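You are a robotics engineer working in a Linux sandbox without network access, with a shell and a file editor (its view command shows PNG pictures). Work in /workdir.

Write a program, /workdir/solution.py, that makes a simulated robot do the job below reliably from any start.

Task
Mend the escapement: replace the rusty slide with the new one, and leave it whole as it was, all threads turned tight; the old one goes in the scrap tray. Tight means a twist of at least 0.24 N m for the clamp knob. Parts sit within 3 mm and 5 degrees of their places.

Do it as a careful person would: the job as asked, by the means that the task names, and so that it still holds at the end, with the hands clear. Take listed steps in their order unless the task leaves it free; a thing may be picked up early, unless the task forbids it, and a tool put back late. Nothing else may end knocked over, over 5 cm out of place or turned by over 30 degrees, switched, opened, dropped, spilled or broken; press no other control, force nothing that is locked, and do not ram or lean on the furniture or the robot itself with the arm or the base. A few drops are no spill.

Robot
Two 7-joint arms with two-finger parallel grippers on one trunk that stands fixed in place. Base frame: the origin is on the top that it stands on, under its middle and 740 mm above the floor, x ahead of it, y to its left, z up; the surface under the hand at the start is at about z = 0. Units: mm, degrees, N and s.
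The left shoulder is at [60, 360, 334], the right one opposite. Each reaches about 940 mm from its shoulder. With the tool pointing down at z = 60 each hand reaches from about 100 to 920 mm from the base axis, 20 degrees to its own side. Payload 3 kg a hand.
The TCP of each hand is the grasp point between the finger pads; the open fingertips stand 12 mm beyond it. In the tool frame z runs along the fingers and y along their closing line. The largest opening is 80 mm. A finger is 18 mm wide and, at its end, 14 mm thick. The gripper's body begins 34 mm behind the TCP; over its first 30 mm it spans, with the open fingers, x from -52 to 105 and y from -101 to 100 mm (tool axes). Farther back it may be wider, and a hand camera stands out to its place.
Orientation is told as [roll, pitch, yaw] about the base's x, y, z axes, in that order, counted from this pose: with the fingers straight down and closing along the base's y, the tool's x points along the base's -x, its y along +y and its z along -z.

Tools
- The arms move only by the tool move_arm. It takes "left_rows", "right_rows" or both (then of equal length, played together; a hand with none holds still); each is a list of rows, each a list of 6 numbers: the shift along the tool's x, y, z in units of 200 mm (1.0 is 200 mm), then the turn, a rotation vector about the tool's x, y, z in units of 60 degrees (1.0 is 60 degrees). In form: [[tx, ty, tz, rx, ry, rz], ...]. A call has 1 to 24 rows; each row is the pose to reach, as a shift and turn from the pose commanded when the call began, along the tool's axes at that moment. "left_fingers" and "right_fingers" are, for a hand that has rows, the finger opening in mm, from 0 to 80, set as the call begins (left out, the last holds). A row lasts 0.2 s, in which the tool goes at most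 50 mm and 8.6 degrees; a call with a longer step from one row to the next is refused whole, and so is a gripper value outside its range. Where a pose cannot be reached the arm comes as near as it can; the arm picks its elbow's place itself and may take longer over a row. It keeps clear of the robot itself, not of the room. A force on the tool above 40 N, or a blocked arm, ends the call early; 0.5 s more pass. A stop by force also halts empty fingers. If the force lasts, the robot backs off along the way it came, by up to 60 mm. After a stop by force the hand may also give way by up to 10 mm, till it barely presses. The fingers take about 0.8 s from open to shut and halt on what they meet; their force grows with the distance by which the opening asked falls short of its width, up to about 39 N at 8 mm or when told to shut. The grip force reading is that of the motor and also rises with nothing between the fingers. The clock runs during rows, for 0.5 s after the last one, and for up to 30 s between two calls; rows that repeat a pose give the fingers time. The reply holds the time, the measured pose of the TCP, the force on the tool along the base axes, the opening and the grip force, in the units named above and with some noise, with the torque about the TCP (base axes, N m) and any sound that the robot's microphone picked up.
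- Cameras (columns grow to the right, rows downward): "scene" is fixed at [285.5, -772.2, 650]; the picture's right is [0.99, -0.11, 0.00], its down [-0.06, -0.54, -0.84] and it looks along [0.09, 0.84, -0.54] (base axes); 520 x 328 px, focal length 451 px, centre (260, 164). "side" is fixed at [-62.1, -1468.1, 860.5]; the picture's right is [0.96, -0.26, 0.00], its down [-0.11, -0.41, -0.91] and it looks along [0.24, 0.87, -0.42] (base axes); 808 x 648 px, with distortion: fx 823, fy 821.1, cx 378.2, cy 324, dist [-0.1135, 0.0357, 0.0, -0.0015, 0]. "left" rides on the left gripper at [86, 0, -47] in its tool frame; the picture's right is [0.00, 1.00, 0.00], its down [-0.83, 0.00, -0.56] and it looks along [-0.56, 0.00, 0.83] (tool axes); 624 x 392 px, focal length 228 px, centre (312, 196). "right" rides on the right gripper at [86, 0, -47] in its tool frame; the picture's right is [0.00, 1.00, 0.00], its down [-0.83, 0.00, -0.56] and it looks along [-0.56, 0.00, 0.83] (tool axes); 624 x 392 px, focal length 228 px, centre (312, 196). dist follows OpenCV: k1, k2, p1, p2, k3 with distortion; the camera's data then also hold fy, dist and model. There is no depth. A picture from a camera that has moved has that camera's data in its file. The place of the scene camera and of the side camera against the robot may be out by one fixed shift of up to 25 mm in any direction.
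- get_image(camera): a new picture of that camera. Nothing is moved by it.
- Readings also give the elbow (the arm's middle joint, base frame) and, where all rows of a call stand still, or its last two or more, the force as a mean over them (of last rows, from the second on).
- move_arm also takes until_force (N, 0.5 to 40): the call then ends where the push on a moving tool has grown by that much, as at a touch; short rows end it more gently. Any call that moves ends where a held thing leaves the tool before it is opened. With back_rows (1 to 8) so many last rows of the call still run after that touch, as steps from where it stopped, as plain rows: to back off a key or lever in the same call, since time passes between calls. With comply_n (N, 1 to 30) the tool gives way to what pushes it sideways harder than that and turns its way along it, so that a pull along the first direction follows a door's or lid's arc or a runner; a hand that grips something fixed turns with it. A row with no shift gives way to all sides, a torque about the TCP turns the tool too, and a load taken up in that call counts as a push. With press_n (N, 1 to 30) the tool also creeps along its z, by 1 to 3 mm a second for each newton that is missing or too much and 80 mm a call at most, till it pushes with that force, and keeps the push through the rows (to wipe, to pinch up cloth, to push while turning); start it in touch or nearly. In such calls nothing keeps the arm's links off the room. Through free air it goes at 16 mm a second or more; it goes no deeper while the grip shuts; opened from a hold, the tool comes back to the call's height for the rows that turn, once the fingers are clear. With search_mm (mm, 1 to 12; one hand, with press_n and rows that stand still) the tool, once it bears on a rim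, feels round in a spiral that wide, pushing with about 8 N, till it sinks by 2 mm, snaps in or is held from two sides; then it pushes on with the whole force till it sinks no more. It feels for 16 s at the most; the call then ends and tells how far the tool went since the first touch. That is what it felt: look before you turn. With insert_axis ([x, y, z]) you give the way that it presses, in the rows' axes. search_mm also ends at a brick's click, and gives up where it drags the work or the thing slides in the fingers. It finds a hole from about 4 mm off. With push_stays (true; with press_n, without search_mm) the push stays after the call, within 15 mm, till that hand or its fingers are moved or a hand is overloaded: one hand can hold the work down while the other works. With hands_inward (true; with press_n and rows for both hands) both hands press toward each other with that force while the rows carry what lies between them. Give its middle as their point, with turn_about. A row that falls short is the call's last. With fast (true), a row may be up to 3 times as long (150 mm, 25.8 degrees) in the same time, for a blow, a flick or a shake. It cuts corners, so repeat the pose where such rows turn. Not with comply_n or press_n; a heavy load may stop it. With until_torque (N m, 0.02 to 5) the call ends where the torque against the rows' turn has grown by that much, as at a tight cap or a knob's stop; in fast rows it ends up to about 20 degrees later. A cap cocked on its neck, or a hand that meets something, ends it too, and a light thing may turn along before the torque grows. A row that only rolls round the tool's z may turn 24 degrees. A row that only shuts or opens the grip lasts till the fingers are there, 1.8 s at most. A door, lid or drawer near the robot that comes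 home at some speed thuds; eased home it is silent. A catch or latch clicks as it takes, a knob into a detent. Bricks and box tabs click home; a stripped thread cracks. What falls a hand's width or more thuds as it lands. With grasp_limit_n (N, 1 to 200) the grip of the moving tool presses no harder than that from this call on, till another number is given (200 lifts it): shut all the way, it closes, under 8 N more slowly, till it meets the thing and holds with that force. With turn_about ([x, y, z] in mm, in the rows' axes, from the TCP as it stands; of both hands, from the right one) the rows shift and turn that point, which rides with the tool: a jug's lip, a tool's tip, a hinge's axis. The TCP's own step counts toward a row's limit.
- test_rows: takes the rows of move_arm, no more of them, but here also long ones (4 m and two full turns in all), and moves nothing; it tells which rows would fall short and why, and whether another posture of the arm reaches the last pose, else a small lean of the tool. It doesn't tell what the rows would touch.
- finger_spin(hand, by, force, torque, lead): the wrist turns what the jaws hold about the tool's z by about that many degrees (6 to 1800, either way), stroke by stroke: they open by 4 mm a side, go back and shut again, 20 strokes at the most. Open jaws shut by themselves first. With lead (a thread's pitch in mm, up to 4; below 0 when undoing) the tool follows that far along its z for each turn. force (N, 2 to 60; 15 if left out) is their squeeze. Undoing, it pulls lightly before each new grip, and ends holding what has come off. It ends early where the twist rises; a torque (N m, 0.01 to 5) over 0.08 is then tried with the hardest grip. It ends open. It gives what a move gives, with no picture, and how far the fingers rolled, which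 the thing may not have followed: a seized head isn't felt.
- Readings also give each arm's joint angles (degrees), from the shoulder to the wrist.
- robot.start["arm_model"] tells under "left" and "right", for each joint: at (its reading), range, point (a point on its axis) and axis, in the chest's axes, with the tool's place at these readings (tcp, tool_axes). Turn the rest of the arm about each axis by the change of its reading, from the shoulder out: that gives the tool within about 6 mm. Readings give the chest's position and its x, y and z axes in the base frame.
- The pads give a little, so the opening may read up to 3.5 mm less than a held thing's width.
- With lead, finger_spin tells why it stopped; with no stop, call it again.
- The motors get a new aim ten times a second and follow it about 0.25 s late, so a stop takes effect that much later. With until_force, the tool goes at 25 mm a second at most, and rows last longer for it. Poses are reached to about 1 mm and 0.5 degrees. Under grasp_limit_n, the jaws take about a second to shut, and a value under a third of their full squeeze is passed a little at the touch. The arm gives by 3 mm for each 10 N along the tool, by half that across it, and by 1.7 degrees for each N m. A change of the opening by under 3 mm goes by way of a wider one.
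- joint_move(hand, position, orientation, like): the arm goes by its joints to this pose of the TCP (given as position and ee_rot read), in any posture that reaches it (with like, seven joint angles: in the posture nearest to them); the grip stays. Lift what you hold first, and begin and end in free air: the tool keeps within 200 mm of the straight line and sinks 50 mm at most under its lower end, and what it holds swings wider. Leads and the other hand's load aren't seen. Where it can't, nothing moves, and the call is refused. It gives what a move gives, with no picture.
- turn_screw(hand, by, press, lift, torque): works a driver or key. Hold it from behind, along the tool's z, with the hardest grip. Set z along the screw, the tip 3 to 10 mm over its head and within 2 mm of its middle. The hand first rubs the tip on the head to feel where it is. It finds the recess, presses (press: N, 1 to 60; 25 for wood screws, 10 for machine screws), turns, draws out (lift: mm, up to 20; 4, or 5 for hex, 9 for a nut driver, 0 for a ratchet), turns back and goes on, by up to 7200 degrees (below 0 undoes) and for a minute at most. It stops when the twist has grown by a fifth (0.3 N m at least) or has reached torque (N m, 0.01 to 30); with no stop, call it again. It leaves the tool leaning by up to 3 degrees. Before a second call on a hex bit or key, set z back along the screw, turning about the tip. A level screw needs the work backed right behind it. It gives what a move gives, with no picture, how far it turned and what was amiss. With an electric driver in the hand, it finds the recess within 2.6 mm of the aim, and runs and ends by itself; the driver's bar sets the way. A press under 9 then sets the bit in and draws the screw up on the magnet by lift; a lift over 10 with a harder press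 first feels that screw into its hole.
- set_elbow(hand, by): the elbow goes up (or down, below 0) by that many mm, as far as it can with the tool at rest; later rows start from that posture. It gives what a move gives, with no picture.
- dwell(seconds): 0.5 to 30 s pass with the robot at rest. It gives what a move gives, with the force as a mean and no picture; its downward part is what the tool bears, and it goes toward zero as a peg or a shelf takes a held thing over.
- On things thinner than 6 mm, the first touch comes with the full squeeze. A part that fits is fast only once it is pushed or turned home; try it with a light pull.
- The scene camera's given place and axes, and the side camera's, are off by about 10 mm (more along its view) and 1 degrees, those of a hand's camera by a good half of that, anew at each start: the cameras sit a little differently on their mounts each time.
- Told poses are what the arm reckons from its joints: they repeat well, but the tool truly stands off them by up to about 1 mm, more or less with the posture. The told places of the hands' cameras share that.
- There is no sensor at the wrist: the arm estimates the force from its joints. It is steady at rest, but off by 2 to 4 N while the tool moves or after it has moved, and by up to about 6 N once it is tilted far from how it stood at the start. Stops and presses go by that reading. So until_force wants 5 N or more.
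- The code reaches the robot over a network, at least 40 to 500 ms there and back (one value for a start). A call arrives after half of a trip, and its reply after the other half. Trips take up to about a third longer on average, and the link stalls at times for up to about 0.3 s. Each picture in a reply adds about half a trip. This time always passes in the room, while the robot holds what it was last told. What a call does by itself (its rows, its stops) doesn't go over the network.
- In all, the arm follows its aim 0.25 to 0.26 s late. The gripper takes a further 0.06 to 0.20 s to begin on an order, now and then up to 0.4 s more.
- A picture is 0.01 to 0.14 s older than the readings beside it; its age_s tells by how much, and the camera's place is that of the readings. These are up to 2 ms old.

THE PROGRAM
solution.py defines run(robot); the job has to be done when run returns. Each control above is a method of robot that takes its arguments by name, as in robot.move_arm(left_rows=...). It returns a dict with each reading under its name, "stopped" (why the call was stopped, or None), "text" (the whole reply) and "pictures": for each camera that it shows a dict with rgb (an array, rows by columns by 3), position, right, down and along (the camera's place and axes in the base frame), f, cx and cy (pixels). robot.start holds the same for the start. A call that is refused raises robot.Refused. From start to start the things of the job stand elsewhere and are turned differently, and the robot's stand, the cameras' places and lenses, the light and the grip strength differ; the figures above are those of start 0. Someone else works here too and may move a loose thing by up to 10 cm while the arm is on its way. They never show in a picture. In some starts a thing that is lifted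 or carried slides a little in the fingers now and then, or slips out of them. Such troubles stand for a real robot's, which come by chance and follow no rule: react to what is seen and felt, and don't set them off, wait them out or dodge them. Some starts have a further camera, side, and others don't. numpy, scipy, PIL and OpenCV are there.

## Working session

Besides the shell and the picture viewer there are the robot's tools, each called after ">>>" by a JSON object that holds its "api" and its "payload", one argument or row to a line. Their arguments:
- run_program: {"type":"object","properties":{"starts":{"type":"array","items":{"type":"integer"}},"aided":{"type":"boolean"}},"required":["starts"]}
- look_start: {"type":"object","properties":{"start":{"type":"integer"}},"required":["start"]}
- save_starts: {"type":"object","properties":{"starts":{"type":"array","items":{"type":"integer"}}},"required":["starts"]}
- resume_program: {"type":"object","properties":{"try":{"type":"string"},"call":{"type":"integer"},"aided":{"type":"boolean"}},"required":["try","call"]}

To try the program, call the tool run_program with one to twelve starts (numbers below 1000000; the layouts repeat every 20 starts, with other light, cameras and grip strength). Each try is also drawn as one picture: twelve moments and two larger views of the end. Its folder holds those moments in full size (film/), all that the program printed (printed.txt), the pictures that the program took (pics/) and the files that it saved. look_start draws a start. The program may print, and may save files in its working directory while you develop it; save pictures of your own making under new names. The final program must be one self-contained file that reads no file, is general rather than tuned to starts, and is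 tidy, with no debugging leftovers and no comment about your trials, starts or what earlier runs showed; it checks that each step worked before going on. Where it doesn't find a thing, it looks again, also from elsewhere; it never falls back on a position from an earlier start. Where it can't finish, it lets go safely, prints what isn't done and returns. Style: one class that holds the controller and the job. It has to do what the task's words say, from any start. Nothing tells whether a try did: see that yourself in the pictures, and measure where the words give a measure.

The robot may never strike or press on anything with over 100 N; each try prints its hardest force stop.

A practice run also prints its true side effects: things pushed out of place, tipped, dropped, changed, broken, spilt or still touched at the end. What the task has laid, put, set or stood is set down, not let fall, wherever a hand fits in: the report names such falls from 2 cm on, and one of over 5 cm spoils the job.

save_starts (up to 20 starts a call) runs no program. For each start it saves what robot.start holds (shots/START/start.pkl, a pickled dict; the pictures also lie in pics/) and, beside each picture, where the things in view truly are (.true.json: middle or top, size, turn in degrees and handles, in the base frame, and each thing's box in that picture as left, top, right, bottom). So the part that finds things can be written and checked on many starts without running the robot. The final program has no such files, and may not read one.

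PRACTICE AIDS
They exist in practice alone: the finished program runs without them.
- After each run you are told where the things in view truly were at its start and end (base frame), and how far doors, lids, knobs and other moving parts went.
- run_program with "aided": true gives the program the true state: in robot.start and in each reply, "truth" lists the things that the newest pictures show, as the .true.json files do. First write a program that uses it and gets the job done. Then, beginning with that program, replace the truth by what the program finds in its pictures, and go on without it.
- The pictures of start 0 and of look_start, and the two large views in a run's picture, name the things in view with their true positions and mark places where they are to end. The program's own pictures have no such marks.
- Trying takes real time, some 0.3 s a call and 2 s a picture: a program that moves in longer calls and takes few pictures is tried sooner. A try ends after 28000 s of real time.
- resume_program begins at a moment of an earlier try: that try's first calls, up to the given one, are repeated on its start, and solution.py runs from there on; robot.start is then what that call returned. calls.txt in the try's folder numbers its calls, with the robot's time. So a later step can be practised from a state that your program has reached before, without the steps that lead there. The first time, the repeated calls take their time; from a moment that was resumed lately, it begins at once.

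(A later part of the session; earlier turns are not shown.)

```bash
cd /workdir; grep -n "def " dev/job.py
```

```text
20:def frame(x=0.0, y=0.0, z=0.0, yaw=0.0):
26:def motion(step):
34:def step_between(start, end):
40:def raised(pose, height):
44:def placed(pose, points):
48:def heading(pose):
52:def wrapped(angle):
56:def tilt(pose):
60:def levelled(pose, z=0.0):
64:def stands(pose):
69:def prism(outline, *levels):
74:def rectangle(length, width):
78:def ring(angles, radii):
82:def roof(x0, x1, y0, y1, z):
88:def turned(part, turn):
93:def settled(part, pose):
181:    def __init__(self, robot):
205:    def tcp(self, hand):
210:    def rows(self, hand, poses):
220:    def play(self, hand, poses, fingers=None, **options):
235:    def move(self, hand, *goals, stride=45.0, swing=8.0, **options):
245:    def go(self, hand, *goals, **options):
252:    def feel(self, hand, goal, beyond=0.0, force=8.0, stride=3.5):
261:    def descend(self, hand, goal):
266:    def rise(self, hand, height):
277:    def set_fingers(self, hand, opening, force=200.0):
282:    def polar(self, hand, pose):
287:    def wrist_turn(self, hand, goal):
296:    def drawn_in(self, hand, pose):
304:    def obstacles(self, without=None, robot=False, give=0.0):
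320:    def clearance(self, hand, pose, obstacles, opening=80.0, loaded=False):
339:    def free_height(self, hand, pose, obstacles):
346:    def route(self, hand, goal):
369:    def comfort(self, hand, goal, obstacles, opening, loaded=False):
378:    def in_reach(self, hand, poses):
381:    def best_in_reach(self, options):
383:        def demerit(option):
395:    def travel(self, hand, goal, **options):
398:    def stance(self, hand, bearing):
402:    def at_rest(self, hand):
405:    def swing(self, hand, bearing):
420:    def turn_to(self, hand, goal):
433:    def told_pose(picture):
438:    def look(self, hand):
455:    def camera(self, view):
458:    def project(self, view, points):
463:    def back_project(self, view, pixels, height):
468:    def sample(self, view, image, points):
472:    def within(view, pixels):
475:    def blobs(self, view, colour):
499:    def off_outline(self, view, pieces, pose, pixels):
510:    def support(self, part, view, pose, grain=0.7):
520:    def fit(self, part, views, guess, freedom, reach=25.0, grain=0.7, axes=np.eye(3), calibrate=False):
536:        def adopt(values):
543:        def misfit(values, scale):
554:    def patches(self, part, views, top):
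572:    def spot(self, part, views, freedom=LYING, grain=2.5):
588:    def markings(self, part, view, pose, play=4):
600:    def oriented(self, part, views, pose, overturned=False):
615:    def textured_points(self, views):
617:        def window(image):
639:    def map_leaflet(self, views):
665:    def find_wall(self, views):
670:    def overview(self, hand, x, y):
679:    def close_views(self, hand, middle):
697:    def locate(self, part):
723:    def refresh_places(self, views):
730:    def in_seat(self, hand, part, pose):
737:    def look_again(self, hand, part):
759:    def calibrate(self, hand, seat):
775:    def find_seat(self, views):
790:    def survey(self):
815:    def grip(part, turn=0.0):
819:    def close_on(self, hand, part, hold, width, force=200.0):
826:    def holds(self):
829:    def feel_hold(self):
833:    def see_hold(self):
852:    def let_go(self):
856:    def suits(self, hand, part, hold):
866:    def landing(part, hold):
880:    def headroom(pose, opening):
887:    def square_grips(self, part):
910:    def choose_grip(self, part):
933:    def ways_out(self, part, place, obstacles):
952:    def shoves(self, part, place, obstacles):
966:    def shove_out(self, part):
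982:    def pick_up(self, part):
999:    def lift_off(self, part):
1015:    def draw_clear(self):
1028:    def write_off(self):
1034:    def landings(self, spots, obstacles):
1045:    def carry_over(self, options):
1053:    def put_down(self, spot):
1069:    def set_aside(self):
1089:    def is_down(self, height):
1094:    def insert(self, seat):
1118:    def check_seated(self, hand, part):
1133:    def over_stud(self, height, turn):
1137:    def roll(self, turn, lead=0.0, swing=23.0, **options):
1145:    def see_knob(self):
1157:    def come_to_knob(self):
1162:    def grip_knob(self, turn, force=200.0):
1171:    def knob_is_free(self):
1180:    def unscrew_knob(self):
1194:    def tighten_knob(self):
1213:    def in_tray(self):
1220:    def scrap_old_slide(self):
1237:    def fit_in(self, part):
1249:    def finish(self):
1255:    def to_do(self):
1265:    def advance(self):
1289:    def recover(self):
1304:    def withdraw(self):
1312:    def attempt(self, step, *arguments):
1320:    def run(self):
1331:def run(robot):
```

```bash
cd /workdir; sed -n 1,460p dev/job.py
```

```text
"""Mend the escapement: exchange its rusty slide for the new one.

Lengths are in mm, angles in degrees, and poses are 4 x 4 matrices in the base frame.
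A part's frame lies in the middle of its underside, with x along its length. The seat
frame lies on the table under the escapement's stud, with x away from the cylinder.
"""

from collections import namedtuple
from itertools import product
from types import SimpleNamespace

import cv2
import numpy as np
from numpy.linalg import inv, norm
from scipy import ndimage
from scipy.optimize import least_squares
from scipy.spatial.transform import Rotation


def frame(x=0.0, y=0.0, z=0.0, yaw=0.0):
    """A level pose."""
    c, s = np.cos(np.radians(yaw)), np.sin(np.radians(yaw))
    return np.array([[c, -s, 0, x], [s, c, 0, y], [0, 0, 1, z], [0, 0, 0, 1.0]])


def motion(step):
    """The pose given by a shift and a rotation vector."""
    pose = np.eye(4)
    pose[:3, :3] = cv2.Rodrigues(np.radians(np.array(step[3:], float)))[0]
    pose[:3, 3] = step[:3]
    return pose


def step_between(start, end):
    """The shift and rotation vector from one pose to another, in the axes of the first."""
    change = inv(start) @ end
    return np.r_[change[:3, 3], Rotation.from_matrix(change[:3, :3]).as_rotvec(degrees=True)]


def raised(pose, height):
    return frame(z=height) @ pose


def placed(pose, points):
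    return np.asarray(points, float) @ pose[:3, :3].T + pose[:3, 3]


def heading(pose):
    return np.degrees(np.arctan2(-pose[0, 1], pose[1, 1]))


def wrapped(angle):
    return (angle + 180) % 360 - 180


def tilt(pose):
    return np.degrees(np.arccos(np.clip(pose[2, 2], -1, 1)))


def levelled(pose, z=0.0):
    return frame(*pose[:2, 3], z, np.degrees(np.arctan2(pose[1, 0], pose[0, 0])))


def stands(pose):
    """Whether a part is upright on the table."""
    return tilt(pose) < 12 and abs(pose[2, 3]) < 5


def prism(outline, *levels):
    """The corners of a convex solid: an outline repeated at each (height, scale)."""
    return np.array([(x * scale, y * scale, z) for z, scale in levels for x, y in outline])


def rectangle(length, width):
    return [(x * length / 2, y * width / 2) for x in (-1, 1) for y in (-1, 1)]


def ring(angles, radii):
    return np.c_[np.cos(np.radians(angles)) * radii, np.sin(np.radians(angles)) * radii]


def roof(x0, x1, y0, y1, z):
    """Points that cover the top of a block."""
    return np.array([(x, y, z) for x in np.linspace(x0, x1, int((x1 - x0) / 8) + 2)
                     for y in np.linspace(y0, y1, int((y1 - y0) / 8) + 2)])


def turned(part, turn):
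    """The change of a part's pose by a rotation vector about its middle."""
    return frame(z=part.middle) @ motion((0, 0, 0, *turn)) @ frame(z=-part.middle)


def settled(part, pose):
    """The pose turned so that the part lies on the side that it would fall to."""
    up = pose[2, :3]
    side = np.arange(3) == np.argmax(abs(up) / np.square(part.size))
    if part.size[0] == part.size[1] and not side[2]:
        side[:2] = True
    axis = np.cross(up * side, up) / norm(up * side)
    return pose @ turned(part, np.degrees(axis) / np.sinc(np.arcsin(norm(axis)) / np.pi))


# size: length, width and height. middle: the height of the middle of the piece that is gripped.
# grip: the height of the TCP over the underside. seat: the height of the underside in the escapement.
Part = namedtuple('Part', 'name colour size middle grip seat', defaults=(0, 0))
KNOB = Part('clamp knob', 'red', (36, 36, 30), middle=23, grip=19, seat=72.5)
COVER = Part('cover plate', 'blue', (116, 42, 10), middle=5, grip=13.5, seat=63)
OLD_SLIDE = Part('rusty slide', 'rust', (76, 24, 20), middle=10, grip=17, seat=42)
NEW_SLIDE = Part('new slide', 'brass', (76, 24, 20), middle=10, grip=17, seat=42)
TRAY = Part('scrap tray', 'yellow', (150, 110, 30), middle=15)

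# For each colour of a part, the convex pieces that have it.
LOBES = np.r_[-30:31:10, 150:211:10]
SOLIDS = {
    KNOB: {'red': [prism(ring(LOBES + turn, 17.5 + 1.5 * np.cos(np.radians(6 * LOBES))),
                         (17.5, 1), (26.6, 1), (30, 0.82)) for turn in (30, 90, 150)],
           'brass': [prism(ring(np.r_[0:360:20], 9), (0, 1), (17.5, 1))]},
    TRAY: {'yellow': [prism(rectangle(150, 100) + rectangle(140, 110), (0, 0.95), (30, 1))]},
    **{part: {part.colour: [prism(rectangle(*part.size[:2]), (0, 1), (part.size[2], 1))]}
       for part in (COVER, OLD_SLIDE, NEW_SLIDE)}}
CORNERS = {part: np.vstack(sum(solids.values(), [])) for part, solids in SOLIDS.items()}

TRAY_FLOOR = 4.0
TRAY_RIM = np.vstack([roof(-75, 75, y, y + 5, 30) for y in (-55, 50)]
                     + [roof(x, x + 5, -55, 55, 30) for x in (-75, 70)])
CYLINDER_CAPS = np.array([[-74.6, 0.0, 63.0], [-112.6, 0.0, 63.0]])
STUD_TOP = 86.0
OVER_RAILS = 63.7       # the lowest TCP at which the fingertips clear the slide's guide rails
THREAD_START = 80.0
THREAD_PITCH = 1.25
TIGHT = 0.5             # N m; well above the 0.24 that is asked for
ESCAPEMENT = np.vstack([
    roof(-152, 85, -60, 60, 8), *(roof(x - 7, x + 7, y - 7, y + 7, 14) for x in (-138, 71) for y in (-47, 47)),
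    roof(-60, 60, -28, 28, 42), roof(-41, 41, -19, 19, 50), roof(-4, 4, -4, 4, STUD_TOP),
    *(roof(x - 8, x + 8, -20, 20, 63) for x in (-50, 50)), *(roof(x - 3, x + 3, -3, 3, 76) for x in (-49, 49)),
    roof(-135, -58, -16, 16, 65), roof(17, 35, 27, 56, 45), roof(32, 48, -57, -28, 30)])
LEAFLET_SIZE = (200.0, 440.0, 270.0)

HANDS = ('left', 'right')
OTHER = {'left': 'right', 'right': 'left'}
DOWN = np.diag([-1.0, 1.0, -1.0, 1.0])
GAZE = motion([0, 0, 0, 0, 20, 0]) @ DOWN   # leans the hand so that its camera looks down more steeply
REST = {'left': 8.0, 'right': -22.0}        # an idle arm's bearing, at which its shoulder is least in the way
LOOKOUTS = [('right', 320, -70), ('right', 260, -70), ('right', 420, -70), ('right', 500, -330),
            ('left', 340, 100), ('left', 420, -120), ('right', 440, -600), ('left', 330, 560)]
FITTING_TURN = {'left': 0, 'right': 180}    # the hand's yaw on a part that it fits
HAND_BODY = [(-52, 40, 101, -34), (0, 105, 45, -32)]    # in tool axes: from x, to x, half width, z of the underside
HAND_CORNERS = np.array([(x, y, z) for *ends, half, z in HAND_BODY for x in ends for y in (-half, half)])
HAND_HULL = np.vstack([HAND_CORNERS, HAND_CORNERS - (0, 0, 80), prism(ring(np.r_[0:360:45], 55), (-290, 1))])
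WRIST = (0.0, 0.0, -207.0)  # in tool axes
WRIST_OFFSET = 88.0         # from there across to the end of the forearm
ARM_LENGTH = 700.0          # from the shoulder to the end of the forearm, with the elbow still bent
LEAN = (-28.0, 55.0)        # how far the hand can lean about its closing line with the fingers near the table
ASKEW = [(0, 0), (10, 0), (-10, 0), (0, 20), (0, -20)]  # rolls and turns off a square grip
NUDGES = [{'press_n': 8}] + [{'press_n': force, 'search_mm': 4} for force in (6, 10, 10)]   # for a part that hangs
STROKE = (-120.0, 60.0)     # the hand's yaw on the escapement at both ends of a stroke on the knob
MARGIN = 10.0
CARRY_HEIGHT = 60.0
LOOK_HEIGHT = 85.0
MOST_STEPS = 70
MOST_SETBACKS = 20

# How far a fit may move a pose along and about three axes; 0 holds it.
LYING = (50, 50, 0, 0, 0, 50)
LEVEL = (50, 50, 20, 0, 0, 50)
FREE = (50, 50, 50, 50, 50, 50)
HELD = (10, 1.5, 10, 1, 10, 1)

# The share of an outline that a picture has to bear out.
WELL_SEEN = 0.6
HALF_SEEN = 0.35


class EscapementRepair:
    """Takes the escapement apart, swaps the slides and puts it together again.

    A step that goes wrong raises RuntimeError. The hands are then got clear, what is missing is
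    looked for, and the job goes on from the state that it is in.
    """

    def __init__(self, robot):
        self.robot = robot
        self.state = dict(robot.start)
        self.aim = {hand: self.tcp(hand) for hand in HANDS}
        self.mount = {}
        self.camera_error = {hand: np.eye(4) for hand in HANDS}
        self.model = robot.start['arm_model']
        self.shoulder = {hand: np.array(self.model[hand]['point'][0][:2]) for hand in HANDS}
        self.seat = {}
        self.leaflet = np.empty((0, 3))
        self.wall = np.inf
        self.fitted = {KNOB, COVER, OLD_SLIDE}
        self.places = {}    # the poses of loose things
        self.missing = {}   # the last known poses of things that have to be looked for
        self.just_found = None
        self.held = None
        self.scrapped = False
        self.tight = False
        self.stalled = None  # a hand that has fallen short of its goal
        self.choice = None  # the hand and goal last chosen
        self.failed = []    # choices after which something went wrong

    # ---------------------------------------------------------------- moving

    def tcp(self, hand):
        pose = frame(*self.state[hand + '_position'])
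        pose[:3, :3] = Rotation.from_euler('xyz', self.state[hand + '_ee_rot'], degrees=True).as_matrix()
        return pose @ DOWN

    def rows(self, hand, poses):
        """The rows that lead through these poses, with turns of over 180 degrees kept whole."""
        rows = [np.zeros(6)]
        for pose in poses:
            step = step_between(self.aim[hand], pose)
            if step[3:] @ rows[-1][3:] < 0 and norm(step[3:] - rows[-1][3:]) > 180:
                step[3:] *= 1 - 360 / norm(step[3:])
            rows.append(step)
        return [(step / (200, 200, 200, 60, 60, 60)).tolist() for step in rows[1:]]

    def play(self, hand, poses, fingers=None, **options):
        """Runs the hand through closely spaced poses; tells why it stopped early, if it did."""
        if fingers is not None:
            options[hand + '_fingers'] = float(fingers)
        for first in range(0, len(poses), 24):
            batch = poses[first:first + 24]
            self.state.update(self.robot.move_arm(**{hand + '_rows': self.rows(hand, batch)}, **options))
            error = step_between(batch[-1], self.tcp(hand))
            if self.state['stopped'] or norm(error[:3]) > 9 or norm(error[3:]) > 5:
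                self.aim[hand] = self.tcp(hand)
                self.stalled = None if self.state['stopped'] else hand
                return self.state['stopped'] or 'out of reach'
            self.aim[hand] = batch[-1]
        return None

    def move(self, hand, *goals, stride=45.0, swing=8.0, **options):
        """Goes straight from goal to goal; tells why it stopped early, if it did."""
        poses, here = [], self.aim[hand]
        for goal in goals:
            step = step_between(here, goal)
            count = int(max(norm(step[:3]) / stride, norm(step[3:]) / swing)) + 1
            poses += [here @ motion(step * (i + 1) / count) for i in range(count)]
            here = goal
        return self.play(hand, poses, **options)

    def go(self, hand, *goals, **options):
        """A move through free air, which has to arrive. The next one makes up for a share of its error."""
        stopped = self.move(hand, *goals, goals[-1], **options)
        if stopped:
            raise RuntimeError(f'the {hand} hand did not arrive ({stopped})')
        self.aim[hand] = goals[-1] @ motion(0.4 * step_between(goals[-1], self.tcp(hand)))

    def feel(self, hand, goal, beyond=0.0, force=8.0, stride=3.5):
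        """Creeps down to the goal, slowest at the end, and a little beyond; tells whether something was touched."""
        here = self.aim[hand]
        step = step_between(here, goal)
        length = max(norm(step[:3]), norm(step[3:]), 1)
        slowly = np.linspace(min(3, length), -beyond, int(beyond / 1.5) + 3)
        to_go = np.r_[np.arange(length - stride, 4.5, -stride), slowly]
        return bool(self.play(hand, [here @ motion(step * (1 - rest / length)) for rest in to_go], until_force=force))

    def descend(self, hand, goal):
        """Creeps down to the goal, which has to be reached."""
        if self.feel(hand, goal, force=10) and self.tcp(hand)[2, 3] > goal[2, 3] + 2.5:
            raise RuntimeError(f'the {hand} hand was stopped on its way down')

    def rise(self, hand, height):
        """Goes straight up; where the robot's own body is in the way, the rest of the climb veers aside."""
        climb = height - self.aim[hand][2, 3]
        top = self.drawn_in(hand, raised(self.aim[hand], climb))
        if climb > 0 and self.move(hand, raised(self.aim[hand], min(climb, 45)), top, top, stride=20.0):
            obstacles = self.obstacles()
            tops = (self.drawn_in(hand, frame(*aside) @ top)
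                    for far in (50, 130) for aside in ring([0, 60, -60, 120, -120], far))
            tops = (pose for pose in tops if self.clearance(hand, pose, obstacles) > MARGIN)
            self.go(hand, next((pose for pose in tops if self.in_reach(hand, [pose])), top), stride=20.0)

    def set_fingers(self, hand, opening, force=200.0):
        self.play(hand, [self.aim[hand]], fingers=opening, grasp_limit_n=force)

    # ---------------------------------------------------------------- planning

    def polar(self, hand, pose):
        """Distance and bearing from the hand's shoulder."""
        x, y = pose[:2, 3] - self.shoulder[hand]
        return np.hypot(x, y), np.degrees(np.arctan2(y, x))

    def wrist_turn(self, hand, goal):
        """The change of yaw to the goal that suits the last joint, and the room left to that joint."""
        low, high = self.model[hand]['range'][-1]
        sense = np.sign(self.model[hand]['axis'][-1][2])
        sweep = self.polar(hand, goal)[1] - self.polar(hand, self.aim[hand])[1]
        middle = sweep + sense * ((low + high) / 2 - self.state[hand + '_joint angles'][-1])
        off_middle = wrapped(heading(goal) - heading(self.aim[hand]) - middle)
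        return middle + off_middle, (high - low) / 2 - abs(off_middle)

    def drawn_in(self, hand, pose):
        """The pose, shifted as far as the arm's length and the wall call for."""
        arm = placed(pose, WRIST) - self.state['chest position'] - self.model[hand]['point'][1]
        across = arm - (arm @ pose[:3, 2]) * pose[:3, 2]
        excess = max(norm(arm - WRIST_OFFSET * across / norm(across)) - ARM_LENGTH, 0)
        pose = frame(*-excess * arm[:2] / norm(arm[:2])) @ pose
        return frame(min(self.wall - placed(pose, HAND_HULL)[:, 0].max(), 0)) @ pose

    def obstacles(self, without=None, robot=False, give=0.0):
        """Points on top of all that stands on the table; the leaflet's steep face is taken to give way by so much."""
        points, poses = [self.leaflet - (0, 0, 2 * give)], dict(self.places)
        if self.seat:
            points.append(placed(self.seat['right'], ESCAPEMENT))
            poses.update({part: raised(self.seat['right'], part.seat) for part in self.fitted})
        poses.pop(without, None)
        for part, pose in poses.items():
            x, y, top = np.multiply(part.size, (0.5, 0.5, 1))
            faces = TRAY_RIM if part is TRAY else np.vstack([roof(-x, x, -y, y, z) for z in (0, top)])
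            points.append(placed(pose, faces))
        if robot:
            columns = [((0, 0), 48)] + [(shoulder, 70) for shoulder in self.shoulder.values()]
            points += [np.c_[ring(np.r_[0:360:10], radius) + foot, np.full(36, 140)] for foot, radius in columns]
        return np.vstack(points)

    def clearance(self, hand, pose, obstacles, opening=80.0, loaded=False):
        """The gap between the obstacles and the hand, the wrist and the forearm."""
        near = obstacles[norm(obstacles[:, :2] - pose[:2, 3], axis=1) < 300]
        if not len(near):
            return 100.0
        if tilt(pose) < 165:
            near = np.vstack([near - (0, 0, depth) for depth in (0, 18, 36)])
        boxes = [(-9, 9, opening / 2 + 14, 12), (-13, 13, opening / 2 + 25, -8), (-15, 15, opening / 2 + 45, -20)]
        if loaded:
            load = placed(self.held.pose, CORNERS[self.held.part])
            boxes.append((load[:, 0].min(), load[:, 0].max(), abs(load[:, 1]).max(), load[:, 2].max() + 8))
        x, y, z = placed(inv(pose), near).T
        gaps = [np.maximum([np.maximum(x0 - x, x - x1), abs(y) - half, z - z1], 0)
                for x0, x1, half, z1 in boxes + HAND_BODY]
        wrist = placed(pose, (0, 0, -140))
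        inward, aside, up = placed(inv(frame(*wrist, self.polar(hand, pose)[1] + 180)), near).T
        gaps.append(np.maximum([-40 - inward, abs(aside) - 80, 0.6 * np.maximum(inward - 140, 0) - up], 0))
        return norm(gaps, axis=1).min()

    def free_height(self, hand, pose, obstacles):
        """The least height, from that of the pose up, at which the hand and its load are clear."""
        loaded = bool(self.held) and self.held.hand == hand
        while pose[2, 3] < 330 and self.clearance(hand, pose, obstacles, loaded=loaded) < MARGIN:
            pose = raised(pose, 5)
        return pose[2, 3]

    def route(self, hand, goal):
        """Way points to the goal that keep off the shoulder and over the obstacles; a part is carried low."""
        here = self.aim[hand]
        turn = self.wrist_turn(hand, goal)[0]
        lean = step_between(frame(yaw=turn) @ here, goal) * (0, 0, 0, 1, 1, 1)
        least = min(self.polar(hand, here)[0], self.polar(hand, goal)[0], 380)
        count = min(int(max(norm((goal - here)[:2, 3]) / 40, abs(turn) / 15)) + 1, 20)
        way = []
        for share in np.linspace(0, 1, count + 1):
            reach = (here + share * (goal - here))[:2, 3] - self.shoulder[hand]
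            pose = frame(yaw=share * turn) @ here @ motion(share * lean)
            pose[:3, 3] = (*(self.shoulder[hand] + reach * max(least / norm(reach), 1)), 0)
            way.append(pose)
        obstacles = self.obstacles()
        climb = 2 * np.linspace(0, norm((goal - here)[:2, 3]), len(way))
        heights = np.minimum(here[2, 3] + climb, goal[2, 3] + climb[::-1])
        heights = np.clip(heights, CARRY_HEIGHT, CARRY_HEIGHT if self.held else max(here[2, 3], goal[2, 3], 100))
        way = [self.drawn_in(hand, raised(pose, z)) for pose, z in zip(way, heights)]
        heights = np.array([self.free_height(hand, pose, obstacles) for pose in way])
        heights[[0, -1]] = np.maximum(heights[[0, -1]], (here[2, 3], goal[2, 3]))
        way = [raised(pose, z - pose[2, 3]) for pose, z in zip(way, ndimage.maximum_filter1d(heights, 3))]
        return [way[0], *way, way[-1], goal]

    def comfort(self, hand, goal, obstacles, opening, loaded=False):
        """How well the hand can stand at the goal; below zero it can't."""
        own, other = (min(self.polar(side, goal @ frame(z=z))[0] for z in (-120, -280)) for side in (hand, OTHER[hand]))
        ease = min(self.wrist_turn(hand, goal)[1] - 5, own - 295, (other - 140) / 3,
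                   (820 - self.polar(hand, goal)[0]) / 3, 30)
        if ease < 0 or not np.allclose(self.drawn_in(hand, goal), goal):
            return -1.0
        return min(ease, self.clearance(hand, goal, obstacles, opening, loaded) - 3)

    def in_reach(self, hand, poses):
        return 'fall short' not in self.robot.test_rows(**{hand + '_rows': self.rows(hand, poses)})['text']

    def best_in_reach(self, options):
        """Of options with a merit, a hand and a goal, the best one that the hand can come to from above."""
        def demerit(option):
            return 30 * sum(hand == option.hand and (abs(goal - option.goal) < (0.2, 0.2, 0.2, 15)).all()
                            for hand, goal in self.failed) - option.merit

        for option in sorted(options, key=demerit)[:40]:
            hand = option.hand
            self.turn_to(hand, option.goal)
            if self.in_reach(hand, self.route(hand, raised(option.goal, option.above))[1:-2] + [option.goal]):
                self.choice = hand, option.goal
                return option
        return None

    def travel(self, hand, goal, **options):
        self.go(hand, *self.route(hand, goal), stride=35.0 if self.held else 48.0, **options)

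    def stance(self, hand, bearing):
        """The TCP of an arm that stands in an easy posture, high up and facing this way."""
        return np.r_[self.shoulder[hand] + ring([bearing], 440)[0], 450]

    def at_rest(self, hand):
        return norm(self.aim[hand][:3, 3] - self.stance(hand, REST[hand])) < 20

    def swing(self, hand, bearing):
        """Brings a free arm into that posture by its joints, drawn in so that its sweep misses the wall."""
        self.rise(hand, 370)
        sweep = norm(placed(self.aim[hand], HAND_HULL)[:, :2] - self.shoulder[hand], axis=1).max()
        excess = self.shoulder[hand][0] + sweep - self.wall
        if excess > 0:
            self.go(hand, frame(*ring([self.polar(hand, self.aim[hand])[1]], -excess)[0]) @ self.aim[hand])
        facing = bearing * np.sign(self.model[hand]['axis'][0][2])
        self.state.update(self.robot.joint_move(
            hand=hand, position=self.stance(hand, bearing).tolist(), orientation=[0.0, 0.0, float(bearing)],
            like=[float(facing), 0.0, 0.0, 120.0, 0.0, 70.0, 0.0]))
        self.aim[hand] = self.tcp(hand)
        if self.state['stopped']:
            raise RuntimeError(f'the {hand} arm was stopped in its swing')

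    def turn_to(self, hand, goal):
        """Puts the other arm to rest. If this one is free and twisted away from the goal, swings it round."""
        other, bearing = OTHER[hand], self.polar(hand, goal)[1]
        if not self.at_rest(other):
            self.swing(other, REST[other])
        shoulder, _, twist = self.state[hand + '_joint angles'][:3]
        facing = bearing * np.sign(self.model[hand]['axis'][0][2])
        if not self.held and (abs(twist) > 75 or (self.aim[hand][2, 3] > 370 and abs(facing - shoulder) > 35)):
            self.swing(hand, bearing)

    # ---------------------------------------------------------------- seeing

    @staticmethod
    def told_pose(picture):
        pose = frame(*picture['position'])
        pose[:3, :3] = Rotation.from_matrix(np.c_[picture['right'], picture['down'], picture['along']]).as_matrix()
        return pose

    def look(self, hand):
        """A new picture from the hand's camera, with a mask and a strength for each colour."""
        picture = self.robot.get_image(camera=hand)['pictures'][hand]
        r, g, b = cv2.split(cv2.GaussianBlur(np.asarray(picture['rgb'], np.float32), (0, 0), 0.7) + 6)
        glare = np.maximum(np.minimum(r, g) - max(200, np.percentile(g, 80) + 25), 0)
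        r, b = r / np.median(r / g), b / np.median(b / g)
        u, v = np.log(r / g), np.log(b / g)
        colours = {
            'blue': ((v - u > 0.45) & (v > 0.18), b - r),
            'red': ((u > 0.3) & (v > -0.3 * u - 0.02), r - g),
            'rust': ((u > 0.22) & (u < 0.8) & (v < -0.4 * u) & (u + 0.7 * v > 0), r - 1.3 * g + 0.3 * b),
            'brass': (((v < -0.33) & (u > 0.02) & (u + 0.7 * v < 0)) | (glare > 10),
                      np.maximum((r + g) / 2 - b, 0) + 2 * glare),
            'yellow': ((v < -1.0) & (u < 0.5), g - b)}
        return SimpleNamespace(hand=hand, told=self.told_pose(picture), focal=picture['f'], grey=g,
                               centre=np.array([picture['cx'], picture['cy']]) - 0.5, colours=colours, blobs={})

    def camera(self, view):
        return view.told @ self.camera_error[view.hand]

    def project(self, view, points):
        camera = self.camera(view)
        local = (points - camera[:3, 3]) @ camera[:3, :3]
```

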